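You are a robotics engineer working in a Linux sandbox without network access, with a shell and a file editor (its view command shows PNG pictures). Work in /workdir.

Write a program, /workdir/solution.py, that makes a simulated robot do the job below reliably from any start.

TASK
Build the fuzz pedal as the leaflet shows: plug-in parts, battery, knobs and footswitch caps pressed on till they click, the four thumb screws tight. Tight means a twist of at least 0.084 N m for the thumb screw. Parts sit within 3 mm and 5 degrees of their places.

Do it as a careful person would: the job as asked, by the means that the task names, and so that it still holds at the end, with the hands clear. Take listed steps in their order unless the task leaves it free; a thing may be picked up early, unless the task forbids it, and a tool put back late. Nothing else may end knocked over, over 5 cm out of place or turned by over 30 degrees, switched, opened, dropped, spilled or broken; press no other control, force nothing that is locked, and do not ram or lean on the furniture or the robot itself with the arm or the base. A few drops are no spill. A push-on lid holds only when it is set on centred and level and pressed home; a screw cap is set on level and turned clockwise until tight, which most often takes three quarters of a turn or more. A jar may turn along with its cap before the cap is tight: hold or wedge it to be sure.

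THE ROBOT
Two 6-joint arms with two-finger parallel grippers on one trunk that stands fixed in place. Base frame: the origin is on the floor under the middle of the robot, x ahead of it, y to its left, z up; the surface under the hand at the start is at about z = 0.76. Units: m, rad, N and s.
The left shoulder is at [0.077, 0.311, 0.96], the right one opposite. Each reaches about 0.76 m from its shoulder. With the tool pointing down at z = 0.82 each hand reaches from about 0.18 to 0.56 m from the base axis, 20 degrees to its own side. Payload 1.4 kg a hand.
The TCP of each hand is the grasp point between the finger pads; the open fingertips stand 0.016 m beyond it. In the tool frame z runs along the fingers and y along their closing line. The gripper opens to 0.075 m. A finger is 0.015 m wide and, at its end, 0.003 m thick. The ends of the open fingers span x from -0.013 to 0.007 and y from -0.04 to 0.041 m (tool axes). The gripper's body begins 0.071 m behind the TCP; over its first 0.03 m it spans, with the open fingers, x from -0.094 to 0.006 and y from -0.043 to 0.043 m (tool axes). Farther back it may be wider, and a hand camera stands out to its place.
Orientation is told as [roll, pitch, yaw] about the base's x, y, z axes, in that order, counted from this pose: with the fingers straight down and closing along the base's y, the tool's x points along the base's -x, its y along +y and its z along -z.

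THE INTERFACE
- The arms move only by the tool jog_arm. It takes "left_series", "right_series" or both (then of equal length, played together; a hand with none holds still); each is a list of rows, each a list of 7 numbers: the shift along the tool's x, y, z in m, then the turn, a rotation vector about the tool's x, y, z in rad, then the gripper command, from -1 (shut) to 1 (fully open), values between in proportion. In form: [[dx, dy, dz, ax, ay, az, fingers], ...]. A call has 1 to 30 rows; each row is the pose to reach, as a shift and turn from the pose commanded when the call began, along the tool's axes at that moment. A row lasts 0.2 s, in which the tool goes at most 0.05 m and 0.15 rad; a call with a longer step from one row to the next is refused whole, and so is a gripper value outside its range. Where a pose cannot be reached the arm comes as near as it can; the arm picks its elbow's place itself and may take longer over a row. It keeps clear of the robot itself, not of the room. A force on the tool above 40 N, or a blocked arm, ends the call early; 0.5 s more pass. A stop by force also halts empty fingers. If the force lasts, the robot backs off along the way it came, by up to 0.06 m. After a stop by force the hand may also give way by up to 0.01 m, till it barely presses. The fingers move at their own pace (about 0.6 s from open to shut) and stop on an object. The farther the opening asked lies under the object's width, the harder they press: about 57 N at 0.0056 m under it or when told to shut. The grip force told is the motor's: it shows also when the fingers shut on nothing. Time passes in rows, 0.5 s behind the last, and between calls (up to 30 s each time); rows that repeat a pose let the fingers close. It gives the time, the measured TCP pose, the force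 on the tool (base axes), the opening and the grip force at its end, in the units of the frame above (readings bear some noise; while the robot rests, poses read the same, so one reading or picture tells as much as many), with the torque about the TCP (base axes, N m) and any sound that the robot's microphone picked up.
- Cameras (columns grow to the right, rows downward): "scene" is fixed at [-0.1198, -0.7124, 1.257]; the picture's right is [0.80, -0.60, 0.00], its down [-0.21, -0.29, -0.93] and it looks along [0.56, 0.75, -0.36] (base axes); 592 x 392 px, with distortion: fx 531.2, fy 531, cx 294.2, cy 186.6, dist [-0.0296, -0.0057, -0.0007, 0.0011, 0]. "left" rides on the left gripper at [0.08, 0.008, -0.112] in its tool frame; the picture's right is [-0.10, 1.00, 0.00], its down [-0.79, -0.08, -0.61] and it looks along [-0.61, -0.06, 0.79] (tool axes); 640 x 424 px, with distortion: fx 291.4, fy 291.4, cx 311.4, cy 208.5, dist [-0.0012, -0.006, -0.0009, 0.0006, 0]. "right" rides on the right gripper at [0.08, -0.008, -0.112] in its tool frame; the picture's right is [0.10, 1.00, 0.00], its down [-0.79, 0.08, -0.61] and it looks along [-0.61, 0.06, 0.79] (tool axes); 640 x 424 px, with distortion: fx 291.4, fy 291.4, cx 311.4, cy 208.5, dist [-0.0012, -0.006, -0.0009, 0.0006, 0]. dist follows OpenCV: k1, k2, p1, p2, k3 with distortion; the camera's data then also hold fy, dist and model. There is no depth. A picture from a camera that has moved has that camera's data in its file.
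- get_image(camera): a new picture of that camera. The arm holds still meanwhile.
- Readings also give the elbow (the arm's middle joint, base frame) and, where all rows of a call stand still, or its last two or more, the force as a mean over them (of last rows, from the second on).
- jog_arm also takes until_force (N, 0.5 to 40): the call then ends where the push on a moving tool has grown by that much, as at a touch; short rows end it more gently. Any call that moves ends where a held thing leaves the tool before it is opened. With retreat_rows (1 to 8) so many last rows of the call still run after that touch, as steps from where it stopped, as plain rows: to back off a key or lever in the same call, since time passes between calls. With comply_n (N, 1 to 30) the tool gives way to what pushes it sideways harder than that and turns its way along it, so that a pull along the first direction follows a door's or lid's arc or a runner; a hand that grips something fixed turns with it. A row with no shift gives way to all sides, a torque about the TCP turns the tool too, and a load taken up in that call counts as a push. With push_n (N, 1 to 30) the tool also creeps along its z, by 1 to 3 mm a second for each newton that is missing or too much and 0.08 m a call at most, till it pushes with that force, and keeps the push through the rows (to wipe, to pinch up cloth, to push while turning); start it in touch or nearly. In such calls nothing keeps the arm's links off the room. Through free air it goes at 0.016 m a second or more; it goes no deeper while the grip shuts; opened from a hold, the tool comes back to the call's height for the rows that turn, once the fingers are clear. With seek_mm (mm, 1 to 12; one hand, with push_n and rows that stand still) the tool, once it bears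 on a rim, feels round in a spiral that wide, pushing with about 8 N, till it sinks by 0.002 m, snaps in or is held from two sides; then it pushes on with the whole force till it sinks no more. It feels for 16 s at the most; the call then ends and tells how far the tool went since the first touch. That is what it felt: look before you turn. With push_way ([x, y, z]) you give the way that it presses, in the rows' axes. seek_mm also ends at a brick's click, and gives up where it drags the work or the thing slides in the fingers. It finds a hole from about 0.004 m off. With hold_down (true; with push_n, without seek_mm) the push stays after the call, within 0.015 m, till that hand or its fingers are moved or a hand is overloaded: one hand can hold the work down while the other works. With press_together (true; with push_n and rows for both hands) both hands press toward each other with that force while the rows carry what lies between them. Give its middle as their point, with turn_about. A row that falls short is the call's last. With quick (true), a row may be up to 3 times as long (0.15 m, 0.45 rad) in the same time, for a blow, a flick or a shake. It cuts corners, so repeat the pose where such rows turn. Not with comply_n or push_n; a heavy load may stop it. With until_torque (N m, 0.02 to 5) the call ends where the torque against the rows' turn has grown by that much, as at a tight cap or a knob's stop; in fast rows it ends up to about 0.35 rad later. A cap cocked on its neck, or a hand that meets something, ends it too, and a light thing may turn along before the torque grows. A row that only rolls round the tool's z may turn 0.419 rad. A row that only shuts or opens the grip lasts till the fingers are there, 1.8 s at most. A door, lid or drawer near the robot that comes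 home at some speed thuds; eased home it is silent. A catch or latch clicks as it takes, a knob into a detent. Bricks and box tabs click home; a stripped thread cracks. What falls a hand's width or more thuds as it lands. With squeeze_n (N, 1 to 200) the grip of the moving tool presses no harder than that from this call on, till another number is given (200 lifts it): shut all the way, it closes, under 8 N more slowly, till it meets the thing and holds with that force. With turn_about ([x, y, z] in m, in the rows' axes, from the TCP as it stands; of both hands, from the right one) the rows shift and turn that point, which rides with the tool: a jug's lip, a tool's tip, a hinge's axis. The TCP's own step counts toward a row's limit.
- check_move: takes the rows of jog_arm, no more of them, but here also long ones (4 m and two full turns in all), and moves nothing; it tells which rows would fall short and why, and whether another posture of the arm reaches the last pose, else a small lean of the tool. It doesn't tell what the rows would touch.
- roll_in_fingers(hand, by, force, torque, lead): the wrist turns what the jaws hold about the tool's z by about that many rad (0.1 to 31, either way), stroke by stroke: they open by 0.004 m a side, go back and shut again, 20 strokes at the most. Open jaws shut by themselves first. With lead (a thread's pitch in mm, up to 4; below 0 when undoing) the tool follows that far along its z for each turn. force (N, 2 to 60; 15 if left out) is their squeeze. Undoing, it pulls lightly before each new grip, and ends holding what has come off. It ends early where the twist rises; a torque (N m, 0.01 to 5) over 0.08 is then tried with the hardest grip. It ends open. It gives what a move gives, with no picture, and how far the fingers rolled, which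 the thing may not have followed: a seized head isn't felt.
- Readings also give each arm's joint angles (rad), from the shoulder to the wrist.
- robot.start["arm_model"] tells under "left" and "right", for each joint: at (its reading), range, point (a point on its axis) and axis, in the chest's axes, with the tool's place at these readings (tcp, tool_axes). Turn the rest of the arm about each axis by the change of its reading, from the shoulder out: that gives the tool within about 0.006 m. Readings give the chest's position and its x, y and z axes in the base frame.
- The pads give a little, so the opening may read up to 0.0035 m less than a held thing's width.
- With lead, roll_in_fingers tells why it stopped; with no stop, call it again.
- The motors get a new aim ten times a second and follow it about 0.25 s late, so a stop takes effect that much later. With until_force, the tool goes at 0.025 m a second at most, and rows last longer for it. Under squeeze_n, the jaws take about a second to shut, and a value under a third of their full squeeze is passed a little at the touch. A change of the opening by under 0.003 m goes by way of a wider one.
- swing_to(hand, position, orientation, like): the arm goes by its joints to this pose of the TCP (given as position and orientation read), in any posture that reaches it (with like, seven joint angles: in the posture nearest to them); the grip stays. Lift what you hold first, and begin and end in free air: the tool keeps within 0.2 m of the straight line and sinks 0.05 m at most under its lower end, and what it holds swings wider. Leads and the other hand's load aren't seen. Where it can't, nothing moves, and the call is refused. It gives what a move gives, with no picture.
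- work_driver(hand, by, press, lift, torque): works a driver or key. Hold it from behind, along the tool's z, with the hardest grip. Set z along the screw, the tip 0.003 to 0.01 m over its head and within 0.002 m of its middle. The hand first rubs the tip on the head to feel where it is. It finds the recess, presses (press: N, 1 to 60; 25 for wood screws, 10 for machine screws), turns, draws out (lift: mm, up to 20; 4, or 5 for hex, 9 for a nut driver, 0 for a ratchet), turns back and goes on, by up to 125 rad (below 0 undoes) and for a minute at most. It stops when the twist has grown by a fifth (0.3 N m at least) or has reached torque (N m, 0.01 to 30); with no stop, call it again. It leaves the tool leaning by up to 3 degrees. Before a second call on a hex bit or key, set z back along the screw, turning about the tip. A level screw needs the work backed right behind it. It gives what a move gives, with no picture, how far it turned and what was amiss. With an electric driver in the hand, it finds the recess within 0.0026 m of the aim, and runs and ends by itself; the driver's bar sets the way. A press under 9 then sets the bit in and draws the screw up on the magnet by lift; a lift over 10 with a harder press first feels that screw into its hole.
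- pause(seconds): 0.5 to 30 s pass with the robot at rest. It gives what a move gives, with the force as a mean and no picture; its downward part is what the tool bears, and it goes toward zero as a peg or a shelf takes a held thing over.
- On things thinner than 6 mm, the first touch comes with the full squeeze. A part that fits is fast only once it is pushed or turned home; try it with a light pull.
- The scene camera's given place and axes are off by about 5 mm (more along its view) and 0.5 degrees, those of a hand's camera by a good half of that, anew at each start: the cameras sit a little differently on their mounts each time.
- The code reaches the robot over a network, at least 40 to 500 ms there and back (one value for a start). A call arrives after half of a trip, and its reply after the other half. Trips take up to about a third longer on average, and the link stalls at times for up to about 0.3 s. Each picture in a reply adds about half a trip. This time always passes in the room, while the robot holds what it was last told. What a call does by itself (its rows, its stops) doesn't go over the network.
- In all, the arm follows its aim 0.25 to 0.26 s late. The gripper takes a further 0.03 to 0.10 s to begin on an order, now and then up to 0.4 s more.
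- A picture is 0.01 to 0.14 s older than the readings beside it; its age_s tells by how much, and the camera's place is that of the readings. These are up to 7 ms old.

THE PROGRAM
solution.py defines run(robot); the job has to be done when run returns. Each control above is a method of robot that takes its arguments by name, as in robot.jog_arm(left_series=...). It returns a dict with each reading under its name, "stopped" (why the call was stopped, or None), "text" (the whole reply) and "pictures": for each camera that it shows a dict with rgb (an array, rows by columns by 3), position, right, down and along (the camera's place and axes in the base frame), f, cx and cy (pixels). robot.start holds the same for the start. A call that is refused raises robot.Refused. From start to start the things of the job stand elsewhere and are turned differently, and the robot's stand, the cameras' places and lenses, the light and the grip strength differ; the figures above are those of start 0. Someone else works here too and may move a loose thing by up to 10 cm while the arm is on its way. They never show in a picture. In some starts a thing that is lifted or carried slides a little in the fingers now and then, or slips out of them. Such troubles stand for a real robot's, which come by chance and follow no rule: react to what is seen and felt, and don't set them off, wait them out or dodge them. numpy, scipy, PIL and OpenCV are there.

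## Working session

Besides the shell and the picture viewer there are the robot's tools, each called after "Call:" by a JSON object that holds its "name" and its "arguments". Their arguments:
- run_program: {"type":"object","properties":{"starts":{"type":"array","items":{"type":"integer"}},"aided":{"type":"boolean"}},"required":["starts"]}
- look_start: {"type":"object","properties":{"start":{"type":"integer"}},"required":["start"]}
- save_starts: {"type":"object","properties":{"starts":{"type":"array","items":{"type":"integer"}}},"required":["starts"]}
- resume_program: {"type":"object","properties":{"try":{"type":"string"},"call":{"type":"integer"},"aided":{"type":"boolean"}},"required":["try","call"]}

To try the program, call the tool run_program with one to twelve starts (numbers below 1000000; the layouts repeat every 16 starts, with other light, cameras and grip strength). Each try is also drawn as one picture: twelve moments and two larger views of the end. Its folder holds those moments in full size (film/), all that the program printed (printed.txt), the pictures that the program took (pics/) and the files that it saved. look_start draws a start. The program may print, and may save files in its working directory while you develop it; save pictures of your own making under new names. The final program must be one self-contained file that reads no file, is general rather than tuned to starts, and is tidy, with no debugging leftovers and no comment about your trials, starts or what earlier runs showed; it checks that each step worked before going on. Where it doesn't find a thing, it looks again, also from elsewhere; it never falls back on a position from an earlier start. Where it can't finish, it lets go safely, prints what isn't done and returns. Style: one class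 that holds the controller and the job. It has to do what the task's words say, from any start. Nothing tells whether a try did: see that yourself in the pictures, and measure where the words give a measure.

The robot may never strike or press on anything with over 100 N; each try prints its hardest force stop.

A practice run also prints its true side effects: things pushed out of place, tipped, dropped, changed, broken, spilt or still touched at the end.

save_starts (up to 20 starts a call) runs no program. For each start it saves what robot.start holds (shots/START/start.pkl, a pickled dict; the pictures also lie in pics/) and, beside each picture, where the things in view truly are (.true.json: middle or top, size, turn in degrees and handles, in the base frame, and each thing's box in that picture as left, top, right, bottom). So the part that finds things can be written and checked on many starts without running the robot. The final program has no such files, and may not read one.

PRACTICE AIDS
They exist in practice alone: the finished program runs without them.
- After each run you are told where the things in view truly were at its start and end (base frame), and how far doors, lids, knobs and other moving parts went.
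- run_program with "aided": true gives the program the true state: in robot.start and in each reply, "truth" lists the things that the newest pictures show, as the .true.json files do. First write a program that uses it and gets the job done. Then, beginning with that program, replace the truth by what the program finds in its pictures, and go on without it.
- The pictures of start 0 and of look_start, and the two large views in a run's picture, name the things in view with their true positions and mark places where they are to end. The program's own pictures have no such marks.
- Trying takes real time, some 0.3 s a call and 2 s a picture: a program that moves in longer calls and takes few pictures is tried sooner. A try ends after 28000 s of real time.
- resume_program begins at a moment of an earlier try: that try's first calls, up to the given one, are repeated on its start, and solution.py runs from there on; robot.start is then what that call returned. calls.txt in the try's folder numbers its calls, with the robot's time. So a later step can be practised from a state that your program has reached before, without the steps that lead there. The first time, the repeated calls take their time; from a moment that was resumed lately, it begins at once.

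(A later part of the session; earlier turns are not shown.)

```bash
cd /workdir; cat src/c_kit.py src/d_belief.py
```

```text
# ---------------------------------------------------------------- the kit and the gripper, in mm
# In a thing's own frame x points away from the builder and z up, as it stands in the finished pedal.

@functools.lru_cache(maxsize=64)
def gripper_shape(opening):
    parts = block(-42, 0, 52, opening / 2 + 32, -71, -57) + block(-44, 0, 52, 45, -125, -71)
    for side in (-1, 1):
        def at(x, out, z):
            return x, side * (opening / 2 + out), z

        levels = [[at(x, out, z) for x in (far, 7.1) for out in (0, thick)]
                  for far, thick, z in ((-5, 2.8, FINGER_END), (-25.5, 7.5, -12.6), (-60, 26, -57))]
        parts += solid(levels[0] + levels[1]) + solid(levels[1] + levels[2])
        parts += path(at(-26.6, 0, -14), at(-5, 0, 14.4), at(7.1, 0, 14.3), at(7.1, 2.73, 14.3),
                      at(7.1, 7.45, -12.55), at(7.1, 17.24, -36), spacing=2.0)
    return make_shape(parts)


def lattice(corners, spacing):
    """Points all over the faces of a solid with eight corners."""
    corners = corners.reshape(2, 2, 2, 3)
    counts = [int(np.linalg.norm(np.diff(corners, axis=axis), axis=-1).max() / spacing) + 2 for axis in range(3)]
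    shares = np.array(list(itertools.product(*(np.linspace(0, 1, count) for count in counts))))
    shares = shares[(shares % 1 == 0).any(1)]
    return np.einsum("ni,nj,nk,ijkl->nl", *(np.c_[1 - share, share] for share in shares.T), corners)


def camera_shape():
    return make_shape(block(0, 0, 24, 24, -27, 3))


def tray_parts():
    return block(0, 0, 105, 95.2, -26, 0) + rect(0, 0, 100.2, 90.3, 0) + rect(0, 0, 105, 95.2, -1.1)


def parts_tray_shape():
    parts = tray_parts() + box(-73.5, 0, 6.8, 11.5, 0, 5.4) + box(-24.5, -48, 6.8, 11.5, 0, 5.4)
    for side in (-1, 1):
        parts += cylinder(-73.5, side * 34, 5.7, 0, 5.4) + cylinder(-73.5, side * 68, 5.7, 0, 5.4)
        parts += block(56, side * 30, 36, 4, 0, 10)
    return make_shape(parts)


def enclosure_shape():
    parts = block(0, 0, 59, 72.5, 0, 5) + rect(0, 0, 59, 72.5, 35) + rect(0, 0, 59, 72.5, 2)
    for a in (-1, 1):
        parts += block(a * 57.5, 0, 1.5, 72.5, 0, 35) + block(0, a * 71, 59, 1.5, 0, 35)
        parts += line((a * 56, -59.5, 35), (a * 56, 59.5, 35)) + line((-46, a * 69.5, 35), (46, a * 69.5, 35))
        for b in (-1, 1):
            parts += block(a * 52.5, b * 66, 6.5, 6.5, 0, 35) + circle(a * 51, b * 64.5, 2.2, 35)
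            parts += path((a * 56, b * 59.5, 35), (a * 46, b * 59.5, 35), (a * 46, b * 69.5, 35))
            parts += line((a * 59, b * 72.5, 2), (a * 59, b * 72.5, 35), 5)
        parts += cylinder(-7.3, a * 46.3, 3.2, 5, 8.7, "gold") + cylinder(46.4, a * 46.3, 3.2, 5, 8.7, "gold")
        parts += cylinder(-7.3, a * 46.3, 1.6, 8.7, 18, foot=False)
        parts += block(-36.5 + a * 15.1, 0, 1.1, 28.1, 5, 10, "black") + block(-36.5, a * 27, 16.2, 1.1, 5, 10, "black")
    return make_shape(parts + rect(-36.5, 0, 16.2, 28.1, 10) + rect(-36.5, 0, 16.2, 28.1, 5))


def board_shape():
    parts = box(0, 0, 33, 52.2, -1.6, 0, "green", foot=False) + circle(-26.3, 46, 2.2, 0) + circle(-26.3, -46, 2.2, 0)
    for x in (0.7, -22.3):
        parts += box(x, 0, 5.9, 10.4, 0, 5.4, "black")
        parts += cylinder(x, 31, 5.5, 0, 5.5, "black") + cylinder(x, -31, 5.5, 0, 5.5, "black")
    for y in (-36, 0, 36):
        parts += box(22.6, y, 5.7, 5.7, 0, 11, "silver") + cylinder(22.6, y, 2.9, 11, 39.7, "silver", foot=False)
    return make_shape(parts)


def panel_shape():
    parts = box(0, 0, 59.3, 72.7, -2, 0, "purple", foot=False) + box(0, 0, 2, 29.7, 0, 20)
    for side in (-1, 1):
        parts += circle(51, side * 64.5, 2.5, 0) + circle(-51, side * 64.5, 2.5, 0) + circle(41, side * 36, 4.4, 0)
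        parts += cylinder(-29.8, side * 42.1, 4.6, 2.5, 16.4, foot=False) + peg(-29.8, side * 42.1, 7, 0, 2.5)
        parts += block(-29.8, side * 42.1, 6, 6, -13, -2)
    return make_shape(parts + circle(41, 0, 4.4, 0))


def make_shapes():
    def can(radius, height, colour):
        return make_shape(cylinder(0, 0, radius, 5.6, height, colour) + cylinder(0, 0, 2.8, 0, 5.6))

    def brick(height, colour, pins=()):
        return make_shape(box(0, 0, 5.35, 9.85, 5.7, height, colour) + box(0, 0, 3.7, 8.2, 0, 5.7)
                          + [part for x in pins for part in block(x, 0, 0.1, 6.9, 1, 5.3, "pins")])

    battery = (block(0, 7.45, 12.7, 16.85, 0, 17, "black") + block(0, -14.9, 12.7, 5.5, 0, 17, "gold")
               + box(0, 1.95, 12.7, 22.35, 0, 17)[1:] + block(0, -22.4, 10, 2.1, 5, 12)
               + path((12.7, -9.4, 0), (12.7, -9.4, 17), (-12.7, -9.4, 17), (-12.7, -9.4, 0), (12.7, -9.4, 0)))
    return {"table": make_shape(block(0, 0, 900, 900, -40, 0)), "camera": camera_shape(),
            "parts tray": parts_tray_shape(), "panel tray": make_shape(tray_parts()),
            "enclosure": enclosure_shape(), "board": board_shape(), "panel": panel_shape(),
            "capacitor": can(5.3, 18.1, "blue"), "transistor": can(4.75, 13.9, "silver"),
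            "chip": brick(11.2, "black", (-3.7, 3.7)), "relay": brick(17.2, "orange"), "battery": make_shape(battery),
            "screw": make_shape(cylinder(0, 0, 6.3, 9.6, 18.1, "gold") + cylinder(0, 0, 2, 0, 9.6)),
            "knob": make_shape(cylinder(0, 0, 10.6, 0, 17.3, "cream", top_radius=9.0)),
            "cap": make_shape(cylinder(0, 0, 11.2, 0, 11, "red", top_radius=9.6))}


@functools.cache
def resting_turns(name):
    """The ways in which a thing may stand or lie, the upright ones first."""
    def around(tilt, count, period=360):
        return [about_z(yaw) @ turn(np.array(tilt) * DEG) for yaw in np.arange(count) * period / count * DEG]

    if name == "battery":
        return around((0, 0, 0), 36)
    if name in ("chip", "relay"):
        return (around((0, 0, 0), 12, 180) + around((0, 70 if name == "chip" else 90, 0), 20)
                + around((90, 0, 0), 20) + around((180, 0, 0), 10, 180))
    return around((0, 0, 0), 1) + around((0, 90, 0), 20) + around((180, 0, 0), 1)


# Where a thing is pinched: the middle and half size of a box (no half width makes it round) and the closing axes.
HANDLES = {
    "enclosure": [((-57.5, 0, 27), (1.5, 4, 8), "x"), ((-25, 71, 27), (4, 1.5, 8), "y"), ((-25, -71, 27), (4, 1.5, 8), "y")],
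    "board": [((22.6, 0, 5.5), (5.7, 5.7, 5.5), "xy")], "panel": [((0, 0, 10), (2, 29.7, 10), "xy")],
    "battery": [((0, 0.9, 8.5), (12.7, 23.4, 8.5), "xy")],
    "chip": [((0, 0, 8.45), (5.35, 9.85, 2.75), "xy")], "relay": [((0, 0, 11.45), (5.35, 9.85, 5.75), "xy")],
    "capacitor": [((0, 0, 11.85), (0, 5.3, 6.25), "")], "transistor": [((0, 0, 9.75), (0, 4.75, 4.15), "")],
    "screw": [((0, 0, 13.85), (0, 6.3, 4.25), "")], "knob": [((0, 0, 8.6), (0, 10.2, 8.6), "")],
    "cap": [((0, 0, 5.5), (0, 10.8, 5.5), "")]}


@functools.cache
def grips_for(name):
    """The tool's poses in the thing's frame that pinch a handle, each with its width, firmness and middle of contact."""
    poses, widths, firmness, contacts = [], [], [], []
    most = 60 if name in DECKS else 120
    for middle, half, axes in HANDLES[name]:
        yaws = {"": np.arange(0, 360, 15), "x": (90, 270), "y": (0, 180), "xy": (0, 90, 180, 270)}[axes]
        for yaw in yaws:
            across, width = half[1::-1] if axes and yaw % 180 else half[:2]
            face = np.array(list(itertools.product(np.linspace(-across, across, 13 if axes else 1), [0],
                                                   np.linspace(-half[2], half[2], 25))))
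            leans, us, zs = np.reshape(np.meshgrid(np.arange(-most, most + 1, 7.5), (-4, -2, 0, 2, 4),
                                                   np.arange(-half[2], half[2] + 4, max(half[2] / 4.5, 0.7))), (3, -1))
            rotations = leaning(0 * leans, leans * DEG)
            origins = np.c_[us, 0 * us, zs] - rotations @ (2, 0, FINGER_END - 4)
            x, _, z = np.moveaxis((face - origins[:, None]) @ rotations, -1, 0)
            touching = (z < FINGER_END - 0.8) & (z > -10) & (x < 6.4) & (x > np.maximum(-12, 0.7 * (z - FINGER_END) - 4.3))
            weights = touching / (touching.sum(1, keepdims=True) + 1e-9)
            centres = weights @ face
            spreads = np.sqrt((weights * np.square(face - centres[:, None]).sum(2)).sum(1))
            good = spreads > 1.0
            place = frame(np.array(middle) * MM, about_z(yaw * DEG))
            poses.append(place @ frame(origins[good] * MM, rotations[good]))
            widths.append(np.full(good.sum(), 2 * width * MM))
            firmness.append((np.minimum(spreads / 3, 1.2) - np.abs(centres[:, 0]) / 8)[good])
            contacts.append(apply(place, centres[good] * MM))
    return Record(poses=np.vstack(poses), widths=np.hstack(widths), firmness=np.hstack(firmness), contacts=np.vstack(contacts))


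def least_support(thing):
    """The share of a thing's edges that a picture must bear out."""
    return 0.5 if "tray" in thing.name else 0.37


class Setback(Exception):
    """A step did not work out."""


class PedalBuilder:
    """Keeps one estimate of the arms' errors and of every thing's pose, and does the job with it."""

    def __init__(self, robot):
        self.robot = robot
        self.shapes = make_shapes()
        self.estimate, self.covariance = np.zeros(0), np.zeros((0, 0))
        self.things, self.views, self.hands = [], [], []
        self.left, self.right = self.add_hand("left"), self.add_hand("right")
        self.table = self.add("table")
        self.put(self.table, None, frame((0.45, 0, TABLE_HEIGHT)), doubt(0.01, 3, 0.08, 0.01))
        self.snaps = 0
        self.enclosure = self.add("enclosure")
        for hand in self.hands:
            hand.plate, hand.tray, *hand.parts = [self.add(name) for name in KIT[hand.side]]
        self.note(robot.start)

    # ------------------------------------------------------------ the estimate
    # A thing's pose is kept relative to its parent: the table, another thing or a hand.

    def new_slot(self, size):
        self.estimate = np.r_[self.estimate, np.zeros(size)]
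        self.covariance = np.pad(self.covariance, (0, size))
        return slice(len(self.estimate) - size, len(self.estimate))

    def add(self, name):
        thing = Record(name=name, shape=self.shapes[name], slot=self.new_slot(6), parent=None, pose=None, fitted=False)
        self.things.append(thing)
        return thing

    def add_hand(self, side):
        """A hand's share of the estimate: its joints' offsets, their slack and their sag under load."""
        start = self.robot.start
        arm, tool = make_arm(start, side), self.read_pose(start, side)
        hand = Record(name="hand", side=side, arm=arm, slot=self.new_slot(18), parent=None, command=tool,
                      joints=joints_for(arm, tool), trail=joints_for(arm, tool), opening=WIDEST,
                      lead=np.outer([-1, 1], JOINT_FRICTION + JOINT_PLAY),
                      mount=inverse(tool) @ make_view(start["pictures"][side]).read, held=None, adrift=False)
        self.estimate[hand.slot][12:] = JOINT_SAG
        self.covariance[hand.slot, hand.slot] = np.diag(np.square([*JOINT_OFFSET, *JOINT_SLACK, *JOINT_SAG_DOUBT]))
        self.hands.append(hand)
        self.refresh()
        hand.camera = self.add("camera")
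        self.put(hand.camera, hand, hand.pose @ hand.mount, doubt(3, 3, 0.22, 0.22))
        return hand

    @staticmethod
    def read_pose(reply, side):
        return frame(reply[side + "_position"], Rotation.from_euler("xyz", reply[side + "_orientation"]).as_matrix() @ TOOL_DOWN)

    def note(self, reply):
        self.snaps += "snap" in str(reply.get("heard"))
        for hand in self.hands:
            hand.width, hand.force = reply[hand.side + "_width"], np.array(reply[hand.side + "_ft_force"])
            hand.motors = [float(angle) for angle in reply[hand.side + "_joint angles"]]
            hand.shape = gripper_shape(round(hand.width / MM * 5) / 5)
            self.note_pose(hand, self.read_pose(reply, hand.side))

    def note_pose(self, hand, read):
        """Takes a new reading of the tool; what was known of the slack fades as the joints move."""
        hand.read = read
        joints = np.clip(hand.trail, *joints_for(hand.arm, read) + np.outer([-1, 1], JOINT_PLAY))
        moved = np.abs(joints - hand.joints)
        kept = np.exp(-moved / 0.15)
        offsets, slack = hand.slot.start + np.arange(12).reshape(2, 6)
        self.estimate[slack] *= kept
        self.covariance[slack] *= kept[:, None]
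        self.covariance[:, slack] *= kept
        self.covariance[slack, slack] += (1 - kept ** 2) * JOINT_SLACK ** 2
        self.covariance[offsets, offsets] += moved * 0.0004 ** 2
        hand.joints = hand.trail = joints
        self.refresh()

    def joint_errors(self, hand, true):
        """How the hand's share of the estimate adds up to its joints' errors in this posture."""
        return np.hstack([np.eye(6), np.eye(6), np.diag(gravity_loads(hand.arm, true))])

    def refresh(self):
        for hand in self.hands:
            share = self.estimate[hand.slot]
            hand.errors = self.joint_errors(hand, hand.joints + share[:6])
            hand.true = hand.joints + hand.errors @ share
            hand.pose = tool_pose(hand.arm, hand.true)

        def refresh_children(parent):
            for thing in self.things + self.views:
                if thing.parent is parent and thing.pose is not None:
                    thing.local = nudged(frame(thing.pivot), self.estimate[thing.slot]) @ shifted(thing.anchor, -thing.pivot)
                    thing.pose = thing.local if parent is None else parent.pose @ thing.local
                    refresh_children(thing)

        for root in (None, *self.hands):
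            refresh_children(root)

    def dependence(self, thing, point):
        """How a frame that rides on the thing at this point depends on the estimate."""
        rows = np.zeros((6, len(self.estimate)))
        while thing is not None:
            if thing.name == "hand":
                rows[:, thing.slot] = arm_jacobian(thing.arm, thing.true, point) @ thing.errors
            else:
                base = np.eye(4) if thing.parent is None else thing.parent.pose
                rows[:, thing.slot] = carried(point - apply(base, thing.pivot), base[:3, :3])
            thing = thing.parent
        return rows

    def relation(self, thing, other):
        return self.dependence(thing, thing.pose[:3, 3]) - self.dependence(other, thing.pose[:3, 3])

    def put(self, thing, parent, pose, covariance, pivot=(0, 0, 0)):
        """Sets a thing's pose afresh, known that well about the pivot and along its parent's axes."""
        self.estimate[thing.slot] = self.covariance[thing.slot] = self.covariance[:, thing.slot] = 0
        self.covariance[thing.slot, thing.slot] = covariance
        thing.parent, thing.pose = parent, pose
        thing.anchor = pose if parent is None else inverse(parent.pose) @ pose
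        thing.pivot = apply(thing.anchor, pivot)
        self.refresh()

    def attach(self, thing, parent, like=None):
        """Lets a thing ride on a new parent from where it is, or from where `like` is."""
        like = like or thing
        rows = carried(axes=np.eye(3) if parent is None else parent.pose[:3, :3]).T @ self.relation(like, parent)
        cross = rows @ self.covariance
        own = cross @ rows.T
        self.put(thing, parent, like.pose, own)
        cross[:, thing.slot] = own
        self.covariance[thing.slot], self.covariance[:, thing.slot] = cross, cross.T

    def loosen(self, thing, covariance):
        lever = carried(thing.pivot - thing.local[:3, 3])
        self.covariance[thing.slot, thing.slot] += lever @ covariance @ lever.T

    def absorb(self, thing, other, relative, information, pull=np.zeros(6)):
        """Takes in that the thing has this pose relative to the other, known that well along the other's axes."""
        before = self.estimate.copy()
        for attempt in range(4):
            rows = carried(axes=other.pose[:3, :3]).T @ self.relation(thing, other)
            miss = step_between(inverse(other.pose) @ thing.pose, relative)
            cross = self.covariance @ rows.T
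            gain = cross @ np.linalg.inv(np.eye(6) + information @ rows @ cross)
            after = before + gain @ (information @ (miss + rows @ (self.estimate - before)) + pull)
            change, self.estimate = np.abs(after - self.estimate).max(), after
            self.refresh()
            if change < 0.01:
                break
        self.covariance -= gain @ information @ cross.T
        self.covariance = (self.covariance + self.covariance.T) / 2
        for hand in self.hands:
            offsets = hand.slot.start + np.arange(6)
            self.covariance[offsets, offsets] += np.square(0.05 * (self.estimate - before)[offsets]).sum()
        for each in self.things + self.views:
            if each.pose is not None:
                each.anchor, self.estimate[each.slot] = each.local, 0

    # ------------------------------------------------------------ seeing

    def known(self, *names):
        return [thing for thing in self.things if thing.pose is not None and thing.name in names]

    def others(self, *left_out):
        return [thing for thing in self.things if thing.pose is not None and thing.name not in ("table", "camera")
                and not any(thing is each for each in left_out)]

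    def blockers(self, view, thing, point):
        """What may hide the thing, if it is near this point; the gripper stands as it did in the view."""
        found = [] if thing.name == "hand" else [(view.gripper, view.pose @ view.tool, 0.7 * MM)]
        sight = view.pose[:3, 3] - point
        for other in self.others(thing):
            away = apply(other.pose, other.shape.middle) - point
            near = np.linalg.norm(away - sight * np.clip(away @ sight / (sight @ sight), 0, 1))
            if near < other.shape.reach + thing.shape.reach and (view is self.views[-1] or other.parent.name != "hand"):
                found.append((other.shape, other.pose, 0.0))
        return found

    def look(self, hand, *things):
        """Takes a picture and fits the fingers, the large things and the named ones to it."""
        view = make_view(self.robot.get_image(camera=hand.side)["pictures"][hand.side])
        view.slot = self.views.pop(0).slot if len(self.views) >= VIEWS_KEPT else self.new_slot(6)
        view.hand, view.gripper, view.tints, view.fits = hand, hand.shape, {}, {}
        self.attach(view, None, like=hand.camera)
        self.views.append(view)
        if hand.held is None and hand.width > 10 * MM:
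            self.measure(view, hand)
        view.tool = inverse(view.pose) @ hand.pose
        for thing in self.known(*LANDMARKS):
            if thing.parent.name != "hand" and not any(thing is each for each in things):
                if np.linalg.norm(thing.pose[:3, 3] - view.pose[:3, 3]) < 0.36 and self.spread(thing, view) < 8 * MM:
                    self.measure(view, thing)
        return all([self.measure(view, thing) for thing in things])

    def spread(self, thing, other):
        """How poorly the thing's place is known relative to the other."""
        rows = self.relation(thing, other)[:3]
        return np.sqrt(np.trace(rows @ self.covariance @ rows.T) / 2)

    def measure(self, view, thing):
        """Fits the thing to the view's edges and, if they bear it out, takes the result in."""
        rows = self.relation(thing, view)
        covariance = rows @ self.covariance @ rows.T + doubt(0.15, 0.15, 0.08, 0.08)
        sights = [(view, self.blockers(view, thing, thing.pose[:3, 3]))]
        fit = match(sights, thing.shape, thing.pose, 1.5 * covariance)
        if fit.count < (40 if thing.name in LANDMARKS else 14):
            return False
        if fit.support < least_support(thing) + 0.13:
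            wider = match(sights, thing.shape, thing.pose, 4 * covariance + doubt(2, 1.5, 0.5, 1))
            fit = wider if wider.merit > fit.merit + 0.07 * fit.count else fit
        step = step_between(thing.pose, fit.pose)
        fit.surprise = np.sqrt(step @ np.linalg.solve(covariance, step))
        view.fits[id(thing)] = fit
        fit.taken = fit.support >= least_support(thing) + 0.1 * (fit.surprise > 4.5)
        if not fit.taken:
            return False
        if fit.surprise > 4.5 and thing.name != "hand":
            step = carried(axes=thing.parent.pose[:3, :3]).T @ step
            self.loosen(thing, np.outer(step, step) / 8)
        self.take_in(view, thing, fit)
        return True

    def take_in(self, view, thing, fit):
        """Takes in a fit, but trusts it no further than edges can be placed in a picture."""
        sight = apply(fit.pose, thing.shape.middle) - view.pose[:3, 3]
        pixel = np.linalg.norm(sight) / view.focal[0]
        floor = np.diag(np.repeat([0.15 * pixel, 0.4 * pixel / thing.shape.reach], 3) ** 2)
        floor[:3, :3] += np.outer(sight, sight) * ((0.2 * pixel / thing.shape.reach) ** 2 + 0.005 ** 2)
        damping = np.linalg.inv(np.eye(6) + fit.information @ floor)
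        axes = carried(axes=view.pose[:3, :3])
        self.absorb(thing, view, inverse(view.pose) @ fit.pose, axes.T @ damping @ fit.information @ axes,
                    axes.T @ damping @ fit.pull)
```

```bash
cd /workdir; cat src/e_find.py src/f_move.py
```

```text
    # ------------------------------------------------------------ finding

    def ground(self, points, thing=None):
        """The height of the table, tray, floor or plate that lies under each point."""
        heights = np.full(len(points), self.table.pose[2, 3])
        for deck in self.known(*DECKS):
            if deck is not thing and deck.parent.name != "hand":
                top = deck.shape.corners[0].max(0)
                local = apply(inverse(deck.pose), np.c_[points[:, :2], heights * 0 + deck.pose[2, 3]])
                over = (np.abs(local[:, :2]) < top[:2] + MM).all(1)
                heights[over] = np.maximum(heights[over], deck.pose[2, 3] + top[2] - local[over, 2])
        return heights

    def free_tints(self, view, thing):
        """The thing's colours in the view, but for what the gripper and known things account for."""
        hidden = silhouette(view, view.gripper, view.pose @ view.tool, 4)
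        tints, any_tint = {}, 0
        for colour in dict.fromkeys(filter(None, thing.shape.colours[:1 if thing.name in DECKS else None])):
            free = ~hidden
            for other in self.others(thing):
                if colour == "silver" and "tray" not in other.name:
                    free &= ~silhouette(view, other.shape, other.pose, 3)
                elif colour in other.shape.colours:
                    free &= ~silhouette(view, other.shape, other.pose, 2, colour)
            tints[colour] = tint(view, colour) * free
            any_tint += tint(view, "sheen" if colour == "silver" else colour) * free * (colour != "pins")
        return Record(view=view, hidden=hidden, tints=tints, any_tint=any_tint)

    def spots(self, thing, pictures, middle, half, count):
        """The places in an area where the views agree most on the thing's colour."""
        xs, ys = (np.arange(-each, each, 2 * MM) + centre for centre, each in zip(middle, half))
        grid = np.stack(np.meshgrid(xs, ys, [0.0], indexing="ij"), -1)[:, :, 0]
        ground = self.ground(grid.reshape(-1, 3), thing).reshape(grid.shape[:2])
        size, votes = thing.shape.reach / (2 * MM), []
        for rise in (5 * MM, thing.shape.high[2] - 3 * MM):
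            grid[..., 2] = ground + rise
            total, voters = np.zeros((2, *grid.shape[:2]), np.float32)
            for picture in pictures:
                pixels = project(picture.view, grid)
                free = sample((~picture.hidden).astype(np.float32), pixels)
                total += free * np.log(sample(cv2.blur(picture.any_tint, (3, 3)), pixels) + 0.1)
                voters += free
            votes.append(cv2.GaussianBlur(np.exp((total - 0.7) / (voters + 0.3)), (0, 0), size / 3))
        grid[..., 2] = ground + 7 * MM
        votes = np.maximum(*votes)
        peaks = (votes == cv2.dilate(votes, np.ones((int(size) // 2 * 2 + 1,) * 2))) & (votes > 0.13)
        return grid[peaks][np.argsort(-votes[peaks])[:count]]

    def rough_poses(self, thing, pictures, sights, spot, slack):
        """The likeliest of the ways in which the thing may rest near the spot, upright and otherwise."""
        shape = thing.shape
        steps = np.array([(x, y, z, 0, 0, 0) for x, y in itertools.product(np.arange(-slack, slack + MM / 2, MM), repeat=2)
                          for z in (-0.7 * MM, 0.7 * MM, 4 * MM)])
        coloured = [(colour, corners * 0.7 + corners.mean(0) * 0.3)
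                    for colour, corners in zip(shape.colours[:2], shape.corners) if colour]
        rated = []
        for rotation in resting_turns(thing.name):
            pose = frame(spot - rotation @ np.vstack([corners for _, corners in coloured]).mean(0), rotation)
            pose[2, 3] += self.ground(spot[None], thing)[0] - apply(pose, shape.skin)[:, 2].min()
            scores = -np.abs(steps[:, 2]) / MM * 0.5
            for picture, (view, blockers) in zip(pictures, sights):
                marks = seen_marks(view, shape, pose, blockers)
                if len(marks.index) > 5:
                    scores = scores + (edge_agreement(marks, spot, steps, 1.5 * (thing.name == "battery")) - 0.15) @ lone_share(marks)
                    for colour, corners in coloured:
                        pixels = project(view, apply(pose, corners) + steps[:, None, :3])
                        scores = scores + (sample(picture.tints[colour], pixels).mean(1) - 0.3) * len(marks.index) / 5
            rated.append((-scores.max(), nudged(pose, steps[scores.argmax()])))
        poses = [pose for _, pose in sorted(rated, key=lambda pair: pair[0])]
        return [pose for pose in poses if pose[2, 2] > 0.99][:2] + [pose for pose in poses[:5] if pose[2, 2] < 0.99][:3]

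    @staticmethod
    def colour_merit(thing, pose, pictures):
        """How well the pose covers the thing's colours and nothing else, and the share that has them."""
        merit, area, tinted = 0.0, 1e-6, 0.0
        for picture in pictures:
            scale = picture.view.focal[0] / np.linalg.norm(pose[:3, 3] - picture.view.pose[:3, 3]) * thing.shape.reach
            labels = painted(picture.view, thing.shape, pose)
            ring = (cv2.dilate(labels, np.ones((13, 13))) > 0) & (cv2.dilate(labels, np.ones((3, 3))) == 0)
            for number, colour in enumerate(thing.shape.colours, 1):
                if colour is None or not ring.any():
                    continue
                covered = picture.tints[colour][(labels == number) & ~picture.hidden]
                least, most, weight = COLOUR_WORTH.get(colour, (0.3, 0.9, 1))
                least = max(least, tint(picture.view, colour)[ring].mean())
                worth = (np.minimum(covered, most) - least).sum() * weight
                merit += worth / scale ** 2 * len(thing.shape.points) / 4
                area, tinted = area + len(covered), tinted + covered.sum()
        return merit, tinted / area

    def candidates(self, thing, views, middle, half, guesses=()):
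        """Poses in the area, or near the guesses, at which the views show the thing; the best come first."""
        pictures = [self.free_tints(view, thing) for view in views]
        spots = self.spots(thing, pictures, middle, half, 9 if thing.name in ("transistor", "chip") else 4)
        found = []
        for spot, guess in [(spot, None) for spot in spots] + [(apply(pose, thing.shape.middle), pose) for pose in guesses]:
            near = [picture for picture in pictures if inside(picture.view, project(picture.view, spot), 12)]
            near = sorted(near, key=lambda picture: np.linalg.norm(spot - picture.view.pose[:3, 3])
                          + picture.hidden[tuple(project(picture.view, spot).astype(int)[::-1])])[:5]
            if not near:
                continue
            sights = [(picture.view, self.blockers(picture.view, thing, spot)) for picture in near]
            slack = (9 if thing.name in ("chip", "battery") else 6) * MM
            for pose in self.rough_poses(thing, near, sights, spot, slack) if guess is None else [guess]:
                resting = apply(pose, thing.shape.skin)[:, 2].min() < self.ground(spot[None], thing)[0] + MM
                for covariance in [doubt(0.8, 1.2, 7, 7)] + [doubt(0.6, 0.5, 0.7, 6)] * int(resting):
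                    fit = match(sights, thing.shape, pose, covariance + doubt(1.5 * (guess is not None), 0, 0, 0))
                    merit, fit.tinted = self.colour_merit(thing, fit.pose, near)
                    fit.merit = (fit.merit + merit + self.likeliness(thing, fit.pose)) / np.sqrt(len(near))
                    fit.doubt = covariance
                    if fit.count > 14:
                        found.append(fit)
        return sorted(found, key=lambda fit: -fit.merit)

    def likeliness(self, thing, pose):
        """A bonus for a pose in which the thing would stay at rest, and a fine for one within other things."""
        points = apply(pose, thing.shape.skin)
        height = (points[:, 2] - self.ground(points, thing)).min()
        askew = min(np.linalg.norm(np.abs(pose[2, :3]) - np.abs(rotation[2])) for rotation in resting_turns(thing.name))
        gaps = [gap_between(other.shape, other.pose, thing.shape, pose, 2 * MM) for other in self.others(thing)
                if other.name not in DECKS]
        propped = min(gaps, default=1) < 2 * MM or any(
            clearance(tray.shape, apply(inverse(tray.pose), points[points[:, 2] > tray.pose[2, 3] + 3 * MM]), 2 * MM) < 2 * MM
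            for tray in self.known("parts tray"))
        loose = max(ramp(abs(height), MM, 3 * MM), ramp(askew, 3 * DEG, 9 * DEG))
        return UPRIGHT_BONUS * ((tilt_of(pose) < 25 * DEG) - loose * (1 if propped else 3)
                                - 20 * ramp(-min([height, *gaps]), 1.5 * MM, 3.5 * MM))

    def find_outline(self, thing, view, middle, half, yaws, height=None):
        """Finds one of the large things, which all lie level, by its outline."""
        level = frame((*middle, self.table.pose[2, 3] + (height or DECKS[thing.name])))
        rows = self.dependence(view, level[:3, 3]) - self.dependence(self.table, level[:3, 3])
        spreads = np.sqrt(np.diag(rows @ self.covariance @ rows.T))
        plate = thing.shape.colours[0] is not None
        rough = spreads[2] > 4 * MM
        xs, ys = (np.arange(-each, each + MM, 5 * MM) for each in half)
        steps = np.array([(x, y, z, 0, 0, 0) for x in xs for y in ys for z in ((-0.025, 0, 0.025) if rough else (0,))])
        picture = self.free_tints(view, thing) if plate else None
        rated = []
        for yaw in yaws:
            pose = level @ frame(rotation=about_z(yaw))
            marks = seen_marks(view, thing.shape, pose, [], bold=True, margin=-200)
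            if len(marks.index):
                scores = edge_agreement(marks, pose[:3, 3], steps, 6 if rough else 3).sum(1)
                for share, worth in ((0.85, 1), (1.2, -1)) * plate:
                    pixels = project(view, apply(pose, thing.shape.points[marks.index[::3]] * share) + steps[:, None, :3])
                    scores += sample(picture.any_tint, pixels).sum(1) * worth * 2
                rated += [(scores[index], nudged(pose, steps[index])) for index in np.argsort(-scores)[:2]]
        covariance = doubt(4, spreads[2] / MM * 0.7 + 0.7 + 3 * plate, spreads[3:5].max() / DEG + 0.2 + plate, 3.5)
        fits = [match([(view, self.blockers(view, thing, pose[:3, 3]))], thing.shape, pose, covariance)
                for _, pose in sorted(rated, key=lambda pair: -pair[0])[:10 if plate else 5]]
        fit = max(fits, key=lambda each: each.merit, default=None)
        if fit is None or fit.count < 60 or fit.support < least_support(thing) + 0.03:
            return False
        self.put(thing, self.table, frame((*fit.pose[:2, 3], level[2, 3]), about_z(yaw_of(fit.pose))),
                 doubt(100, 0.7, 0.2, 20) if plate else doubt(100, 0.3, 0.05, 20))
        if thing.name not in LANDMARKS:
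            fit.information, fit.pull = fit.information / 20, fit.pull / 20
        self.take_in(view, thing, fit)
        return True

    # ------------------------------------------------------------ moving
    # Goals are true poses of the tool. Each motor is sent past its goal by a lead, which its friction eats up.

    def reading_at(self, hand, pose):
        true = joints_for(hand.arm, pose)
        return true - self.joint_errors(hand, true) @ self.estimate[hand.slot]

    def jog(self, hand, commands, opening=None, **options):
        """Sends the motors through these poses, as they read them, and gives the last reply."""
        hand.opening = hand.opening if opening is None else opening
        grip = float(np.clip(2 * hand.opening / WIDEST - 1, -1, 1))
        poses = []
        for start, end in zip([hand.command, *commands], commands):
            step = step_between(start, end)
            count = int(max(np.linalg.norm(step[:3]) / 0.048, np.linalg.norm(step[3:]) / 0.145)) + 1
            poses += list(nudged(start, np.outer(np.arange(1, count + 1) / count, step)))
        while poses:
            chunk, poses = poses[:30], poses[30:]
            rows = [[*step_between(np.eye(4), inverse(hand.command) @ pose).tolist(), grip] for pose in chunk]
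            reply = self.robot.jog_arm(**{hand.side + "_series": rows}, **options)
            self.note(reply)
            hand.command = chunk[-1]
            if reply["stopped"] or "push_n" in options or "out of reach" in reply["text"]:
                hand.adrift = True
                break
        return reply

    def follow(self, hand, readings, opening=None, least=LEAST_JOINT_STEP, learning=0.3, **options):
        """Leads the joints through these readings; after a move in free air it learns the lead that they needed."""
        if hand.adrift:
            self.regain(hand)
        commands, here, ways, run = [], hand.joints, np.zeros(6, int), np.zeros(6)
        for reading in readings:
            step = np.where(np.abs(reading - here) > least, reading - here, 0)
            run = np.where(run * step < 0, 0, run) + step
            here, ways = here + step, np.sign(run).astype(int)
            lead = np.choose(ways + 1, [hand.lead[0], hand.lead.mean(0), hand.lead[1]])
            commands.append(tool_pose(hand.arm, here + lead))
        hand.trail = np.where(ways, here - run, hand.joints)
        reply = self.jog(hand, commands + commands[-1:] * 2, opening, **options)
        if not hand.adrift:
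            for joint in np.nonzero(np.abs(run) > LEAST_JOINT_STEP / 2)[0]:
                surplus = np.clip(hand.joints[joint] - here[joint], -JOINT_FRICTION[joint], JOINT_FRICTION[joint])
                hand.lead[(ways[joint] + 1) // 2, joint] -= learning * surplus
        return reply

    def glide(self, hand, goal, opening=None, pace=0.012, **options):
        """Takes the tool straight to the goal, by that much a row."""
        step = step_between(hand.pose, goal)
        count = int(max(np.linalg.norm(step[:3]) / pace, np.linalg.norm(step[3:]) / (5 * pace))) + 1
        poses = nudged(hand.pose, np.outer(np.arange(1, count + 1) / count, step))
        return self.follow(hand, [self.reading_at(hand, pose) for pose in poses], opening, **options)

    def settle(self, hand, goal, tolerance, point=None):
        """Brings a point that rides on the tool to where the goal has it, moving as few joints as will do."""
        choices = np.array(list(itertools.product((0.0, 1.0), repeat=6)))
        for attempt in range(7):
            spot = apply(hand.pose, (0, 0, 0) if point is None else point)
            miss = carried(spot - hand.pose[:3, 3]) @ step_between(hand.pose, goal) / tolerance
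            rates = arm_jacobian(hand.arm, hand.true, spot) / tolerance[:, None] * choices[:, None]
            steps = np.linalg.pinv(rates, 1e-3) @ miss
            costs = (np.square(miss - (rates @ steps[..., None])[..., 0]).sum(1)
                     + np.square(rates * LEAST_JOINT_STEP).sum(axis=(1, 2)))
            if np.abs(miss).max() < 1:
                return True
            step = steps[1:][costs[1:].argmin()]
            self.follow(hand, [hand.joints + step], least=1e-5, learning=0.7)
        return False

    def bodies(self, hand, pose):
        """The shapes that move with the hand, each with its pose when the tool has this one."""
        riders = [thing for thing in self.things if thing.pose is not None and thing.parent is hand]
        return [(hand.shape, pose)] + [(thing.shape, pose @ thing.local) for thing in riders]

    def lowest(self, hand, pose):
        return min(apply(place, np.vstack(shape.corners))[:, 2].min() for shape, place in self.bodies(hand, pose))

    def raised(self, hand, pose):
        """The pose lifted over everything on the table, and drawn in as far as the arm's reach asks."""
        pose = shifted(pose, UP * max(self.table.pose[2, 3] + HEADROOM - self.lowest(hand, pose), 0))
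        while joints_for(hand.arm, pose)[2] < 0.35:
            pose = shifted(pose, unit((hand.arm.base - pose[:3, 3]) * [1, 1, 0]) * 3 * MM)
        return pose

    def travel(self, hand, goal, opening=None):
        """Takes the tool to the goal by way of free air, once the other hand is out of the way."""
        other = self.right if hand is self.left else self.left
        self.park(other)
        self.fly(hand, goal, opening)

    def fly(self, hand, goal, opening=None):
        """Lifts the tool, sets the fingers up there, crosses over and comes down on the goal."""
        def rise(low, high, shares):
            step = step_between(low, high)
            return [nudged(low, step * share) for share in shares if step[2] > 4 * MM]

        start, end = (joints_for(hand.arm, self.raised(hand, pose)) for pose in (hand.pose, goal))
        span = np.linalg.norm(step_between(hand.pose, goal)[:3]) / 0.035
        shares = np.linspace(0, 1, int(max(span, np.abs(end - start).max() / 0.12)) + 2)
        across = [self.raised(hand, tool_pose(hand.arm, start + (end - start) * share)) for share in shares]
        up = rise(hand.pose, across[0], (0.1, 0.3, 0.6, 0.9, 1))
        down = rise(goal, across[-1], (0.9, 0.6, 0.35, 0.15, 0.05)) + [goal]
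        legs = [(up + across + down, None)] if opening in (None, hand.opening) else [(up, None), (across + down, opening)]
        for poses, width in legs:
            if poses and self.follow(hand, [self.reading_at(hand, pose) for pose in poses], width)["stopped"]:
                raise Setback(f"the {hand.side} arm was stopped on its way")

    def regain(self, hand):
        """After a call that moved the tool by itself: tells the motors afresh where it is to be."""
        read = hand.read
        angles = Rotation.from_matrix(read[:3, :3] @ TOOL_DOWN).as_euler("xyz")
        self.note(self.robot.swing_to(hand=hand.side, position=read[:3, 3].tolist(), orientation=angles.tolist(), like=hand.motors))
        hand.command, hand.adrift = read, False

    def relax(self, hand, opening=None):
        """Takes the load off the joints where they are."""
        return self.follow(hand, [hand.joints], opening)

    def push(self, hand, point, forces):
        """Leans on the point, where the tool is in touch, with each of these forces in turn."""
        if hand.adrift:
            self.regain(hand)
        give = arm_jacobian(hand.arm, hand.true, point)[:3].T / JOINT_STIFFNESS[:, None]
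        return self.jog(hand, [tool_pose(hand.arm, hand.joints + hand.lead.mean(0) + give @ force) for force in forces])

    def park(self, hand):
        rest = frame(hand.arm.base + (0.24, np.sign(hand.arm.base[1]) * 0.1, 0), TOOL_DOWN)
        if np.linalg.norm(rest[:3, 3] - hand.pose[:3, 3]) > 0.1:
            self.fly(hand, rest)

    def viewpoint(self, hand, point, bearing=0.0, distance=0.16, lean=0.0):
        """A pose in free air from which the camera sees the point between the fingers, turned by the bearing."""
        azimuth = np.arctan2(*(point - hand.arm.base)[1::-1])
        for lean in np.arange(lean, 46 * DEG, 2 * DEG):
            rotation = leaning(azimuth, lean) @ about_z(-bearing)
            sight = rotation @ SIGHT_LINE
            pose = frame(point - sight * distance - rotation @ hand.mount[:3, 3], rotation)
            pose = shifted(pose, sight * max(self.table.pose[2, 3] + HEADROOM - self.lowest(hand, pose), 0) / sight[2])
            if joint_room(hand.arm, joints_for(hand.arm, pose)) > 0.06:
                return pose
        return self.raised(hand, pose)
```

```bash
cd /workdir; cat src/g_handle.py
```

```text
    # ------------------------------------------------------------ planning

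    def height_maps(self, left_out=None):
        """The heights of what stands on the table, widened and raised by each of the margins."""
        heights = np.full(MAP_SIZE, self.table.pose[2, 3], np.float32)
        solids = [apply(thing.pose, corners) for thing in self.others(left_out) if thing.parent.name != "hand"
                  for corners in thing.shape.corners]
        for points in sorted(solids, key=lambda each: each[:, 2].max()):
            outline = cv2.convexHull(((points[:, 1::-1] - MAP_CORNER[::-1]) / MM * 8).astype(np.int32))
            cv2.fillConvexPoly(heights, outline, float(points[:, 2].max()), shift=3)
        discs = [np.hypot(*np.mgrid[-7:8, -7:8]) <= side for side, _ in MARGINS]
        return np.array([cv2.dilate(heights, disc.astype(np.uint8)) + below * MM for disc, (_, below) in zip(discs, MARGINS)])

    def rate(self, hand, tools, openings, maps):
        """How well the arm can hold each of these poses of the tool; minus infinity where it cannot."""
        def gaps(poses, points, margins):
            x, y, z = np.moveaxis(poses[:, :3].astype(np.float32) @ np.c_[points, np.ones(len(points))].T.astype(np.float32), 1, 0)
            rows, columns = (np.clip((each - start) / MM + 0.5, 0, size - 1).astype(np.int32)
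                             for each, start, size in zip((x, y), MAP_CORNER, MAP_SIZE))
            return [z - maps[margin, rows, columns] for margin in margins]

        room = joint_room(hand.arm, joints_for(hand.arm, tools))
        lean = np.arccos(np.clip(-tools[:, 2, 2], -1, 1)) / DEG
        scores = np.where(room > 0.07, np.minimum(room / 0.3, 1) - np.abs(tools[:, 2, 1]) * 3 - np.square(lean / 60), -np.inf)
        openings = np.broadcast_to(openings, scores.shape)
        for opening in np.unique(openings):
            solids = gripper_shape(round(opening / MM)).corners + [apply(hand.camera.local, hand.camera.shape.corners[0])]
            points = np.vstack([lattice(corners, spacing * MM) for corners, spacing in zip(solids, (12, 12, 4, 7, 4, 7, 12))])
            margins = np.digitize(-points[:, 2], (2 * MM, 50 * MM))
            for share in (slice(None, None, 23), slice(None)):
                chosen = np.nonzero((openings == opening) & (scores > -np.inf))[0]
                for index in np.array_split(chosen, len(chosen) // 1500 + 1):
                    needed, wanted = gaps(tools[index], points[share], (margins[share], margins[share] + 1))
                    scores[index[(needed < 0).any(1)]] = -np.inf
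                    if share.step is None:
                        scores[index] += sum(0.3 * (wanted[:, margins == each] > 0).all(1) for each in range(3))
        return scores

    def rate_places(self, hand, grips, chosen, places, maps, room, open_maps=None):
        """For each of a thing's places and each chosen grip, how well the hand holds it there, with that room to open."""
        tools = (np.array(places)[:, None] @ grips.poses[chosen]).reshape(-1, 4, 4)
        widths = np.tile(grips.widths[chosen], len(places))
        rates = self.rate(hand, tools, np.minimum(widths + room, WIDEST), maps if open_maps is None else open_maps)
        good = np.isfinite(rates)
        rates[good] = (rates[good] + self.rate(hand, shifted(tools[good], -UP * MM), widths[good] - MM, maps)) / 2
        scores = np.full((len(places), len(grips.widths)), -np.inf)
        scores[:, chosen] = rates.reshape(len(places), -1)
        return scores

    def free_spot(self, hand, maps, radius):
        """A bare patch of the table within easy reach."""
        side = np.sign(hand.arm.base[1])
        spots = np.array(list(itertools.product(np.arange(0.3, 0.43, 0.01), side * np.arange(0.05, 0.4, 0.01))))
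        bare = cv2.distanceTransform((maps[0] < self.table.pose[2, 3] + 2 * MM).astype(np.uint8), cv2.DIST_L2, 3) * MM
        room = bare[tuple(((spots - MAP_CORNER) / MM).astype(int).T)] - radius
        return spots[np.argmax(np.minimum(room, 0.07) * 3 - np.linalg.norm(spots - (0.37, side * 0.2), axis=1))]

    def plan(self, hand, thing, places, allowed=True):
        """A grip with which the thing can be taken to one of the places, or else to a rest on the way there."""
        grips, maps = grips_for(thing.name), self.height_maps(thing)
        taking = self.rate_places(hand, grips, slice(None), [thing.pose], maps, 9 * MM, self.height_maps())[0] + grips.firmness
        if not np.isfinite(taking).any():
            raise Setback(f"the {thing.name} lies where it cannot be gripped")
        scores = taking + self.rate_places(hand, grips, np.isfinite(taking) & allowed, places, maps, 5 * MM)
        direct = np.isfinite(scores).any()
        if not direct:
            some = np.arange(len(taking)) % (len(places) // 4 + 1) == 0
            leaving = self.rate_places(hand, grips, some & allowed, places, maps, 5 * MM).max(0) + grips.firmness
            spot = self.free_spot(hand, maps, thing.shape.reach)
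            turns = [about_z(yaw * DEG) for yaw in range(0, 360, 15)]
            turns += [] if thing.name in DECKS else [each for each in resting_turns(thing.name) if abs(each[2, 2]) < 0.5]
            places = [frame((*spot, self.table.pose[2, 3] - (thing.shape.skin @ each[2]).min()), each) for each in turns]
            onward = (leaving + self.rate_places(hand, grips, np.isfinite(leaving), places, maps, 9 * MM)).max(1)
            onward = np.maximum(onward, [place[2, 2] - 10 for place in places])
            scores = taking + self.rate_places(hand, grips, np.isfinite(taking), places, maps, 5 * MM) + onward[:, None]
        if not np.isfinite(scores).any():
            raise Setback(f"no grip takes the {thing.name} where it is to go")
        place, index = np.unravel_index(scores.argmax(), scores.shape)
        return Record(tool=grips.poses[index], width=grips.widths[index], contact=grips.contacts[index],
                      direct=direct, choice=place, place=places[place])

    def viewpoints(self, hand, thing, count, pose=None):
        """Poses of the tool from which its camera sees the thing well, each from another side."""
        pose = thing.pose if pose is None else pose
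        point = apply(pose, thing.shape.middle)
        bearings, leans, distances, dips = np.reshape(np.meshgrid(
            np.arange(-90, 91, 15) * DEG, np.arange(0, 41, 8) * DEG, np.arange(0.13, 0.25, 0.015) + thing.shape.reach / 2, (0, 0.35)), (4, -1))
        rotations = leaning(np.arctan2(*(point - hand.arm.base)[1::-1]) + 0 * leans, leans) @ about_z(-bearings)
        sights = (rotations @ about_y(dips) @ SIGHT_LINE)
        eyes = point - sights * distances[:, None]
        tools = frame(eyes - rotations @ hand.mount[:3, 3], rotations)
        usable = np.isfinite(self.rate(hand, shifted(tools, -12 * MM * UP), WIDEST, self.height_maps()))
        tools, eyes, sights, worth = tools[usable], eyes[usable], sights[usable], 1 / distances[usable]
        points = apply(pose, thing.shape.skin[::len(thing.shape.skin) // 20 + 1])
        for other in self.others(thing):
            back = inverse(other.pose)
            if np.linalg.norm(apply(other.pose, other.shape.middle) - point) < other.shape.reach + 0.06:
                worth *= [1.02 - hidden_by(other.shape, apply(back, points), eye).mean() for eye in apply(back, eyes)]
        chosen = []
        for _ in range(min(count, len(tools))):
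            chosen.append(np.argmax(worth * (0.4 - sights[:, 2])))
            worth *= ramp(np.linalg.norm(sights - sights[chosen[-1]], axis=1), 0, 0.9)
        return sorted(tools[chosen], key=lambda tool: np.linalg.norm(step_between(hand.pose, tool)[3:]))

    # ------------------------------------------------------------ handling

    def inspect(self, hand, thing):
        """Looks at a small loose thing from close by and works out afresh how it rests; tells whether it is there."""
        point = apply(thing.pose, thing.shape.middle)
        views = self.tour(hand, self.viewpoints(hand, thing, 3))
        fits = self.candidates(thing, views, point[:2], [0.006 + thing.shape.reach / 2] * 2, [thing.pose])
        if not fits or fits[0].merit < LEAST_MERIT or fits[0].tinted < LEAST_TINTED:
            return False
        self.put(thing, self.table, fits[0].pose, fits[0].doubt + doubt(5, 0.3, 0, 20))
        self.take_in(views[-1], thing, fits[0])
        return True

    def tour(self, hand, tools, *things):
        """Takes a picture from each of these poses of the tool."""
        views = []
        for tool in tools:
            self.travel(hand, tool, WIDEST)
            self.look(hand, *things)
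            views.append(self.views[-1])
        return views

    def grip(self, hand, thing, grip):
        """Closes the fingers on the thing."""
        opening = min(grip.width + 9 * MM, WIDEST)
        tool = thing.pose @ grip.tool
        rise = apply(thing.pose, grip.contact)[2] + 16 * MM - apply(tool, (0, 0, FINGER_END * MM))[2]
        self.travel(hand, shifted(tool, UP * rise), opening)
        if not self.look(hand, thing) and thing.name in DECKS:
            raise Setback(f"the {thing.name} is not where it was")
        self.settle(hand, shifted(thing.pose @ grip.tool, UP * rise), np.r_[[MM] * 2, 3 * MM, [2 * DEG] * 3])
        self.glide(hand, shifted(thing.pose @ grip.tool, UP * MM), pace=0.004)
        self.settle(hand, thing.pose @ grip.tool, np.r_[[0.6 * MM] * 3, [1.5 * DEG] * 3], apply(inverse(grip.tool), grip.contact))
        self.jog(hand, [hand.command], 0.0)
        if not -4.5 * MM < hand.width - grip.width < 2.5 * MM:
            raise Setback(f"the fingers did not close on the {thing.name}")
        local = inverse(hand.pose) @ thing.pose
        closing, contact = local[:3, :3] @ grip.tool[:3, 1], apply(local, grip.contact)
        if not HANDLES[thing.name][0][2]:
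            closing = unit(np.array([0, 1, 0]) - local[1, 2] * local[:3, 2])
        local = frame(contact * [1, 0, 1], turn(np.cross(closing, (0, 1, 0))) @ local[:3, :3]) @ frame(-grip.contact)
        self.put(thing, hand, hand.pose @ local, np.diag(np.square([0.5 * MM, 0.3 * MM, 0.5 * MM, DEG, 2.5 * DEG, DEG])), grip.contact)
        hand.held, hand.held_width = thing, hand.width

    def let_go(self, hand, base):
        """Opens the fingers a little and lifts them clear; the thing now rides on the base."""
        thing = hand.held
        self.relax(hand)
        self.attach(thing, base)
        self.loosen(thing, doubt(0.7, 1, 2, 2))
        hand.held = None
        self.relax(hand, min(hand.width + 7 * MM, WIDEST))
        self.glide(hand, shifted(hand.pose, UP * 0.02), pace=0.005)

    def lift(self, hand, height=0.03):
        self.glide(hand, shifted(hand.pose, UP * height), pace=0.005, learning=0)
        self.check_hold(hand)

    def check_hold(self, hand):
        """Looks how the thing sits in the fingers now."""
        if hand.width < hand.held_width - 2.5 * MM:
            raise Setback(f"the {hand.held.name} has slipped out of the fingers")
        self.look(hand)
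        if hand.held.name in DECKS:
            self.loosen(hand.held, doubt(0.2, 0.6, 1, 0.5))
            self.measure(self.views[-1], hand.held)

    def set_down(self, hand, place):
        """Leaves the held thing at this place on the table."""
        thing = hand.held
        self.travel(hand, shifted(place, UP * 8 * MM) @ inverse(thing.local))
        self.check_hold(hand)
        self.glide(hand, shifted(place, -UP * 2 * MM) @ inverse(thing.local), pace=0.002, learning=0)
        self.let_go(hand, self.table)

    # ------------------------------------------------------------ fitting

    @staticmethod
    def miss(seat, thing):
        return step_between(seat.base.pose @ seat.place, thing.pose)

    @staticmethod
    def hold_over(hand, seat, rise, offset=(0, 0)):
        """The tool's pose that has the held thing that high over its seat."""
        return shifted(seat.base.pose @ seat.place, (*offset, rise)) @ inverse(hand.held.local)

    def line_up(self, hand, seat, rise, offset=(0, 0)):
        """Brings the held thing to that height over its seat, as exactly as the arm can."""
        goal = self.hold_over(hand, seat, rise, offset)
        tolerance = np.r_[0.35 * MM, 0.35 * MM, 0.7 * MM, 1.2 * DEG, 1.2 * DEG, seat.play * DEG]
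        if np.linalg.norm(step_between(hand.pose, goal)[:3]) > 2.5 * MM:
            self.glide(hand, goal, pace=0.004)
        self.settle(hand, goal, tolerance, hand.held.local[:3, 3])

    def aim(self, hand, seat):
        """Looks at the held thing and at what it goes into."""
        self.check_hold(hand)
        if not self.views[-1].fits.get(id(seat.base), Record(taken=False)).taken:
            raise Setback(f"the {seat.base.name} is not where it was")

    def enter(self, hand, seat):
        """Lowers the held thing into its seat; where it meets the rim instead, it tries again close by."""
        thing, snaps = hand.held, self.snaps
        self.travel(hand, self.hold_over(hand, seat, seat.depth + 12 * MM))
        self.aim(hand, seat)
        self.line_up(hand, seat, seat.depth + 4 * MM)
        for offset in PECKS:
            self.aim(hand, seat)
            self.line_up(hand, seat, seat.depth + 1.8 * MM, offset)
            self.glide(hand, self.hold_over(hand, seat, seat.depth - 4 * MM, offset), pace=0.001, learning=0)
            for force in (*seat.nudges, None):
                if self.snaps > snaps or self.miss(seat, thing)[2] < seat.depth - 2.6 * MM:
                    return
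                if force:
                    self.push(hand, thing.pose[:3, 3], -np.outer([force - 2, force, force, force, 1, 1], UP))
            self.glide(hand, shifted(hand.pose, UP * 4 * MM), pace=0.002, learning=0)
        raise Setback(f"the {thing.name} does not go in")

    def press(self, hand, point, most, snaps):
        """Presses down on the point, harder and harder, till more clicks than these have been heard; then once more."""
        for force in np.arange(7, most + 1, 3):
            home = self.snaps > snaps
            self.push(hand, point, -np.outer([force - 2, force, force] if not home else [8] * 3, UP))
            if home or hand.adrift:
                break
        self.relax(hand)
        return self.snaps > snaps

    def press_home(self, hand, seat):
        """Presses with the shut fingertips on a part that is in its seat but has not clicked."""
        thing, snaps = seat.thing, self.snaps
        top = apply(thing.pose, (0, 0, thing.shape.high[2]))
        yaws, leans = np.reshape(np.meshgrid(np.arange(0, 360, 15) * DEG, np.arange(0, 21, 5) * DEG), (2, -1))
        tools = frame(top, leaning(yaws, leans)) @ frame(-FINGERTIPS)
        tool = tools[self.rate(hand, shifted(tools, -2 * MM * UP), 0.0, self.height_maps(thing)).argmax()]
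        self.travel(hand, shifted(tool, UP * 8 * MM), 0.0)
        self.look(hand)
        tool = shifted(tool, apply(thing.pose, (0, 0, thing.shape.high[2])) - top)
        self.settle(hand, shifted(tool, UP * 3 * MM), np.r_[[0.6 * MM] * 2, MM, [3 * DEG] * 3], FINGERTIPS)
        self.glide(hand, shifted(tool, -UP * 2 * MM), pace=0.002, learning=0)
        clicked = self.press(hand, apply(hand.pose, FINGERTIPS), seat.force, snaps)
        self.glide(hand, shifted(hand.pose, UP * 0.02), pace=0.005)
        return clicked
```

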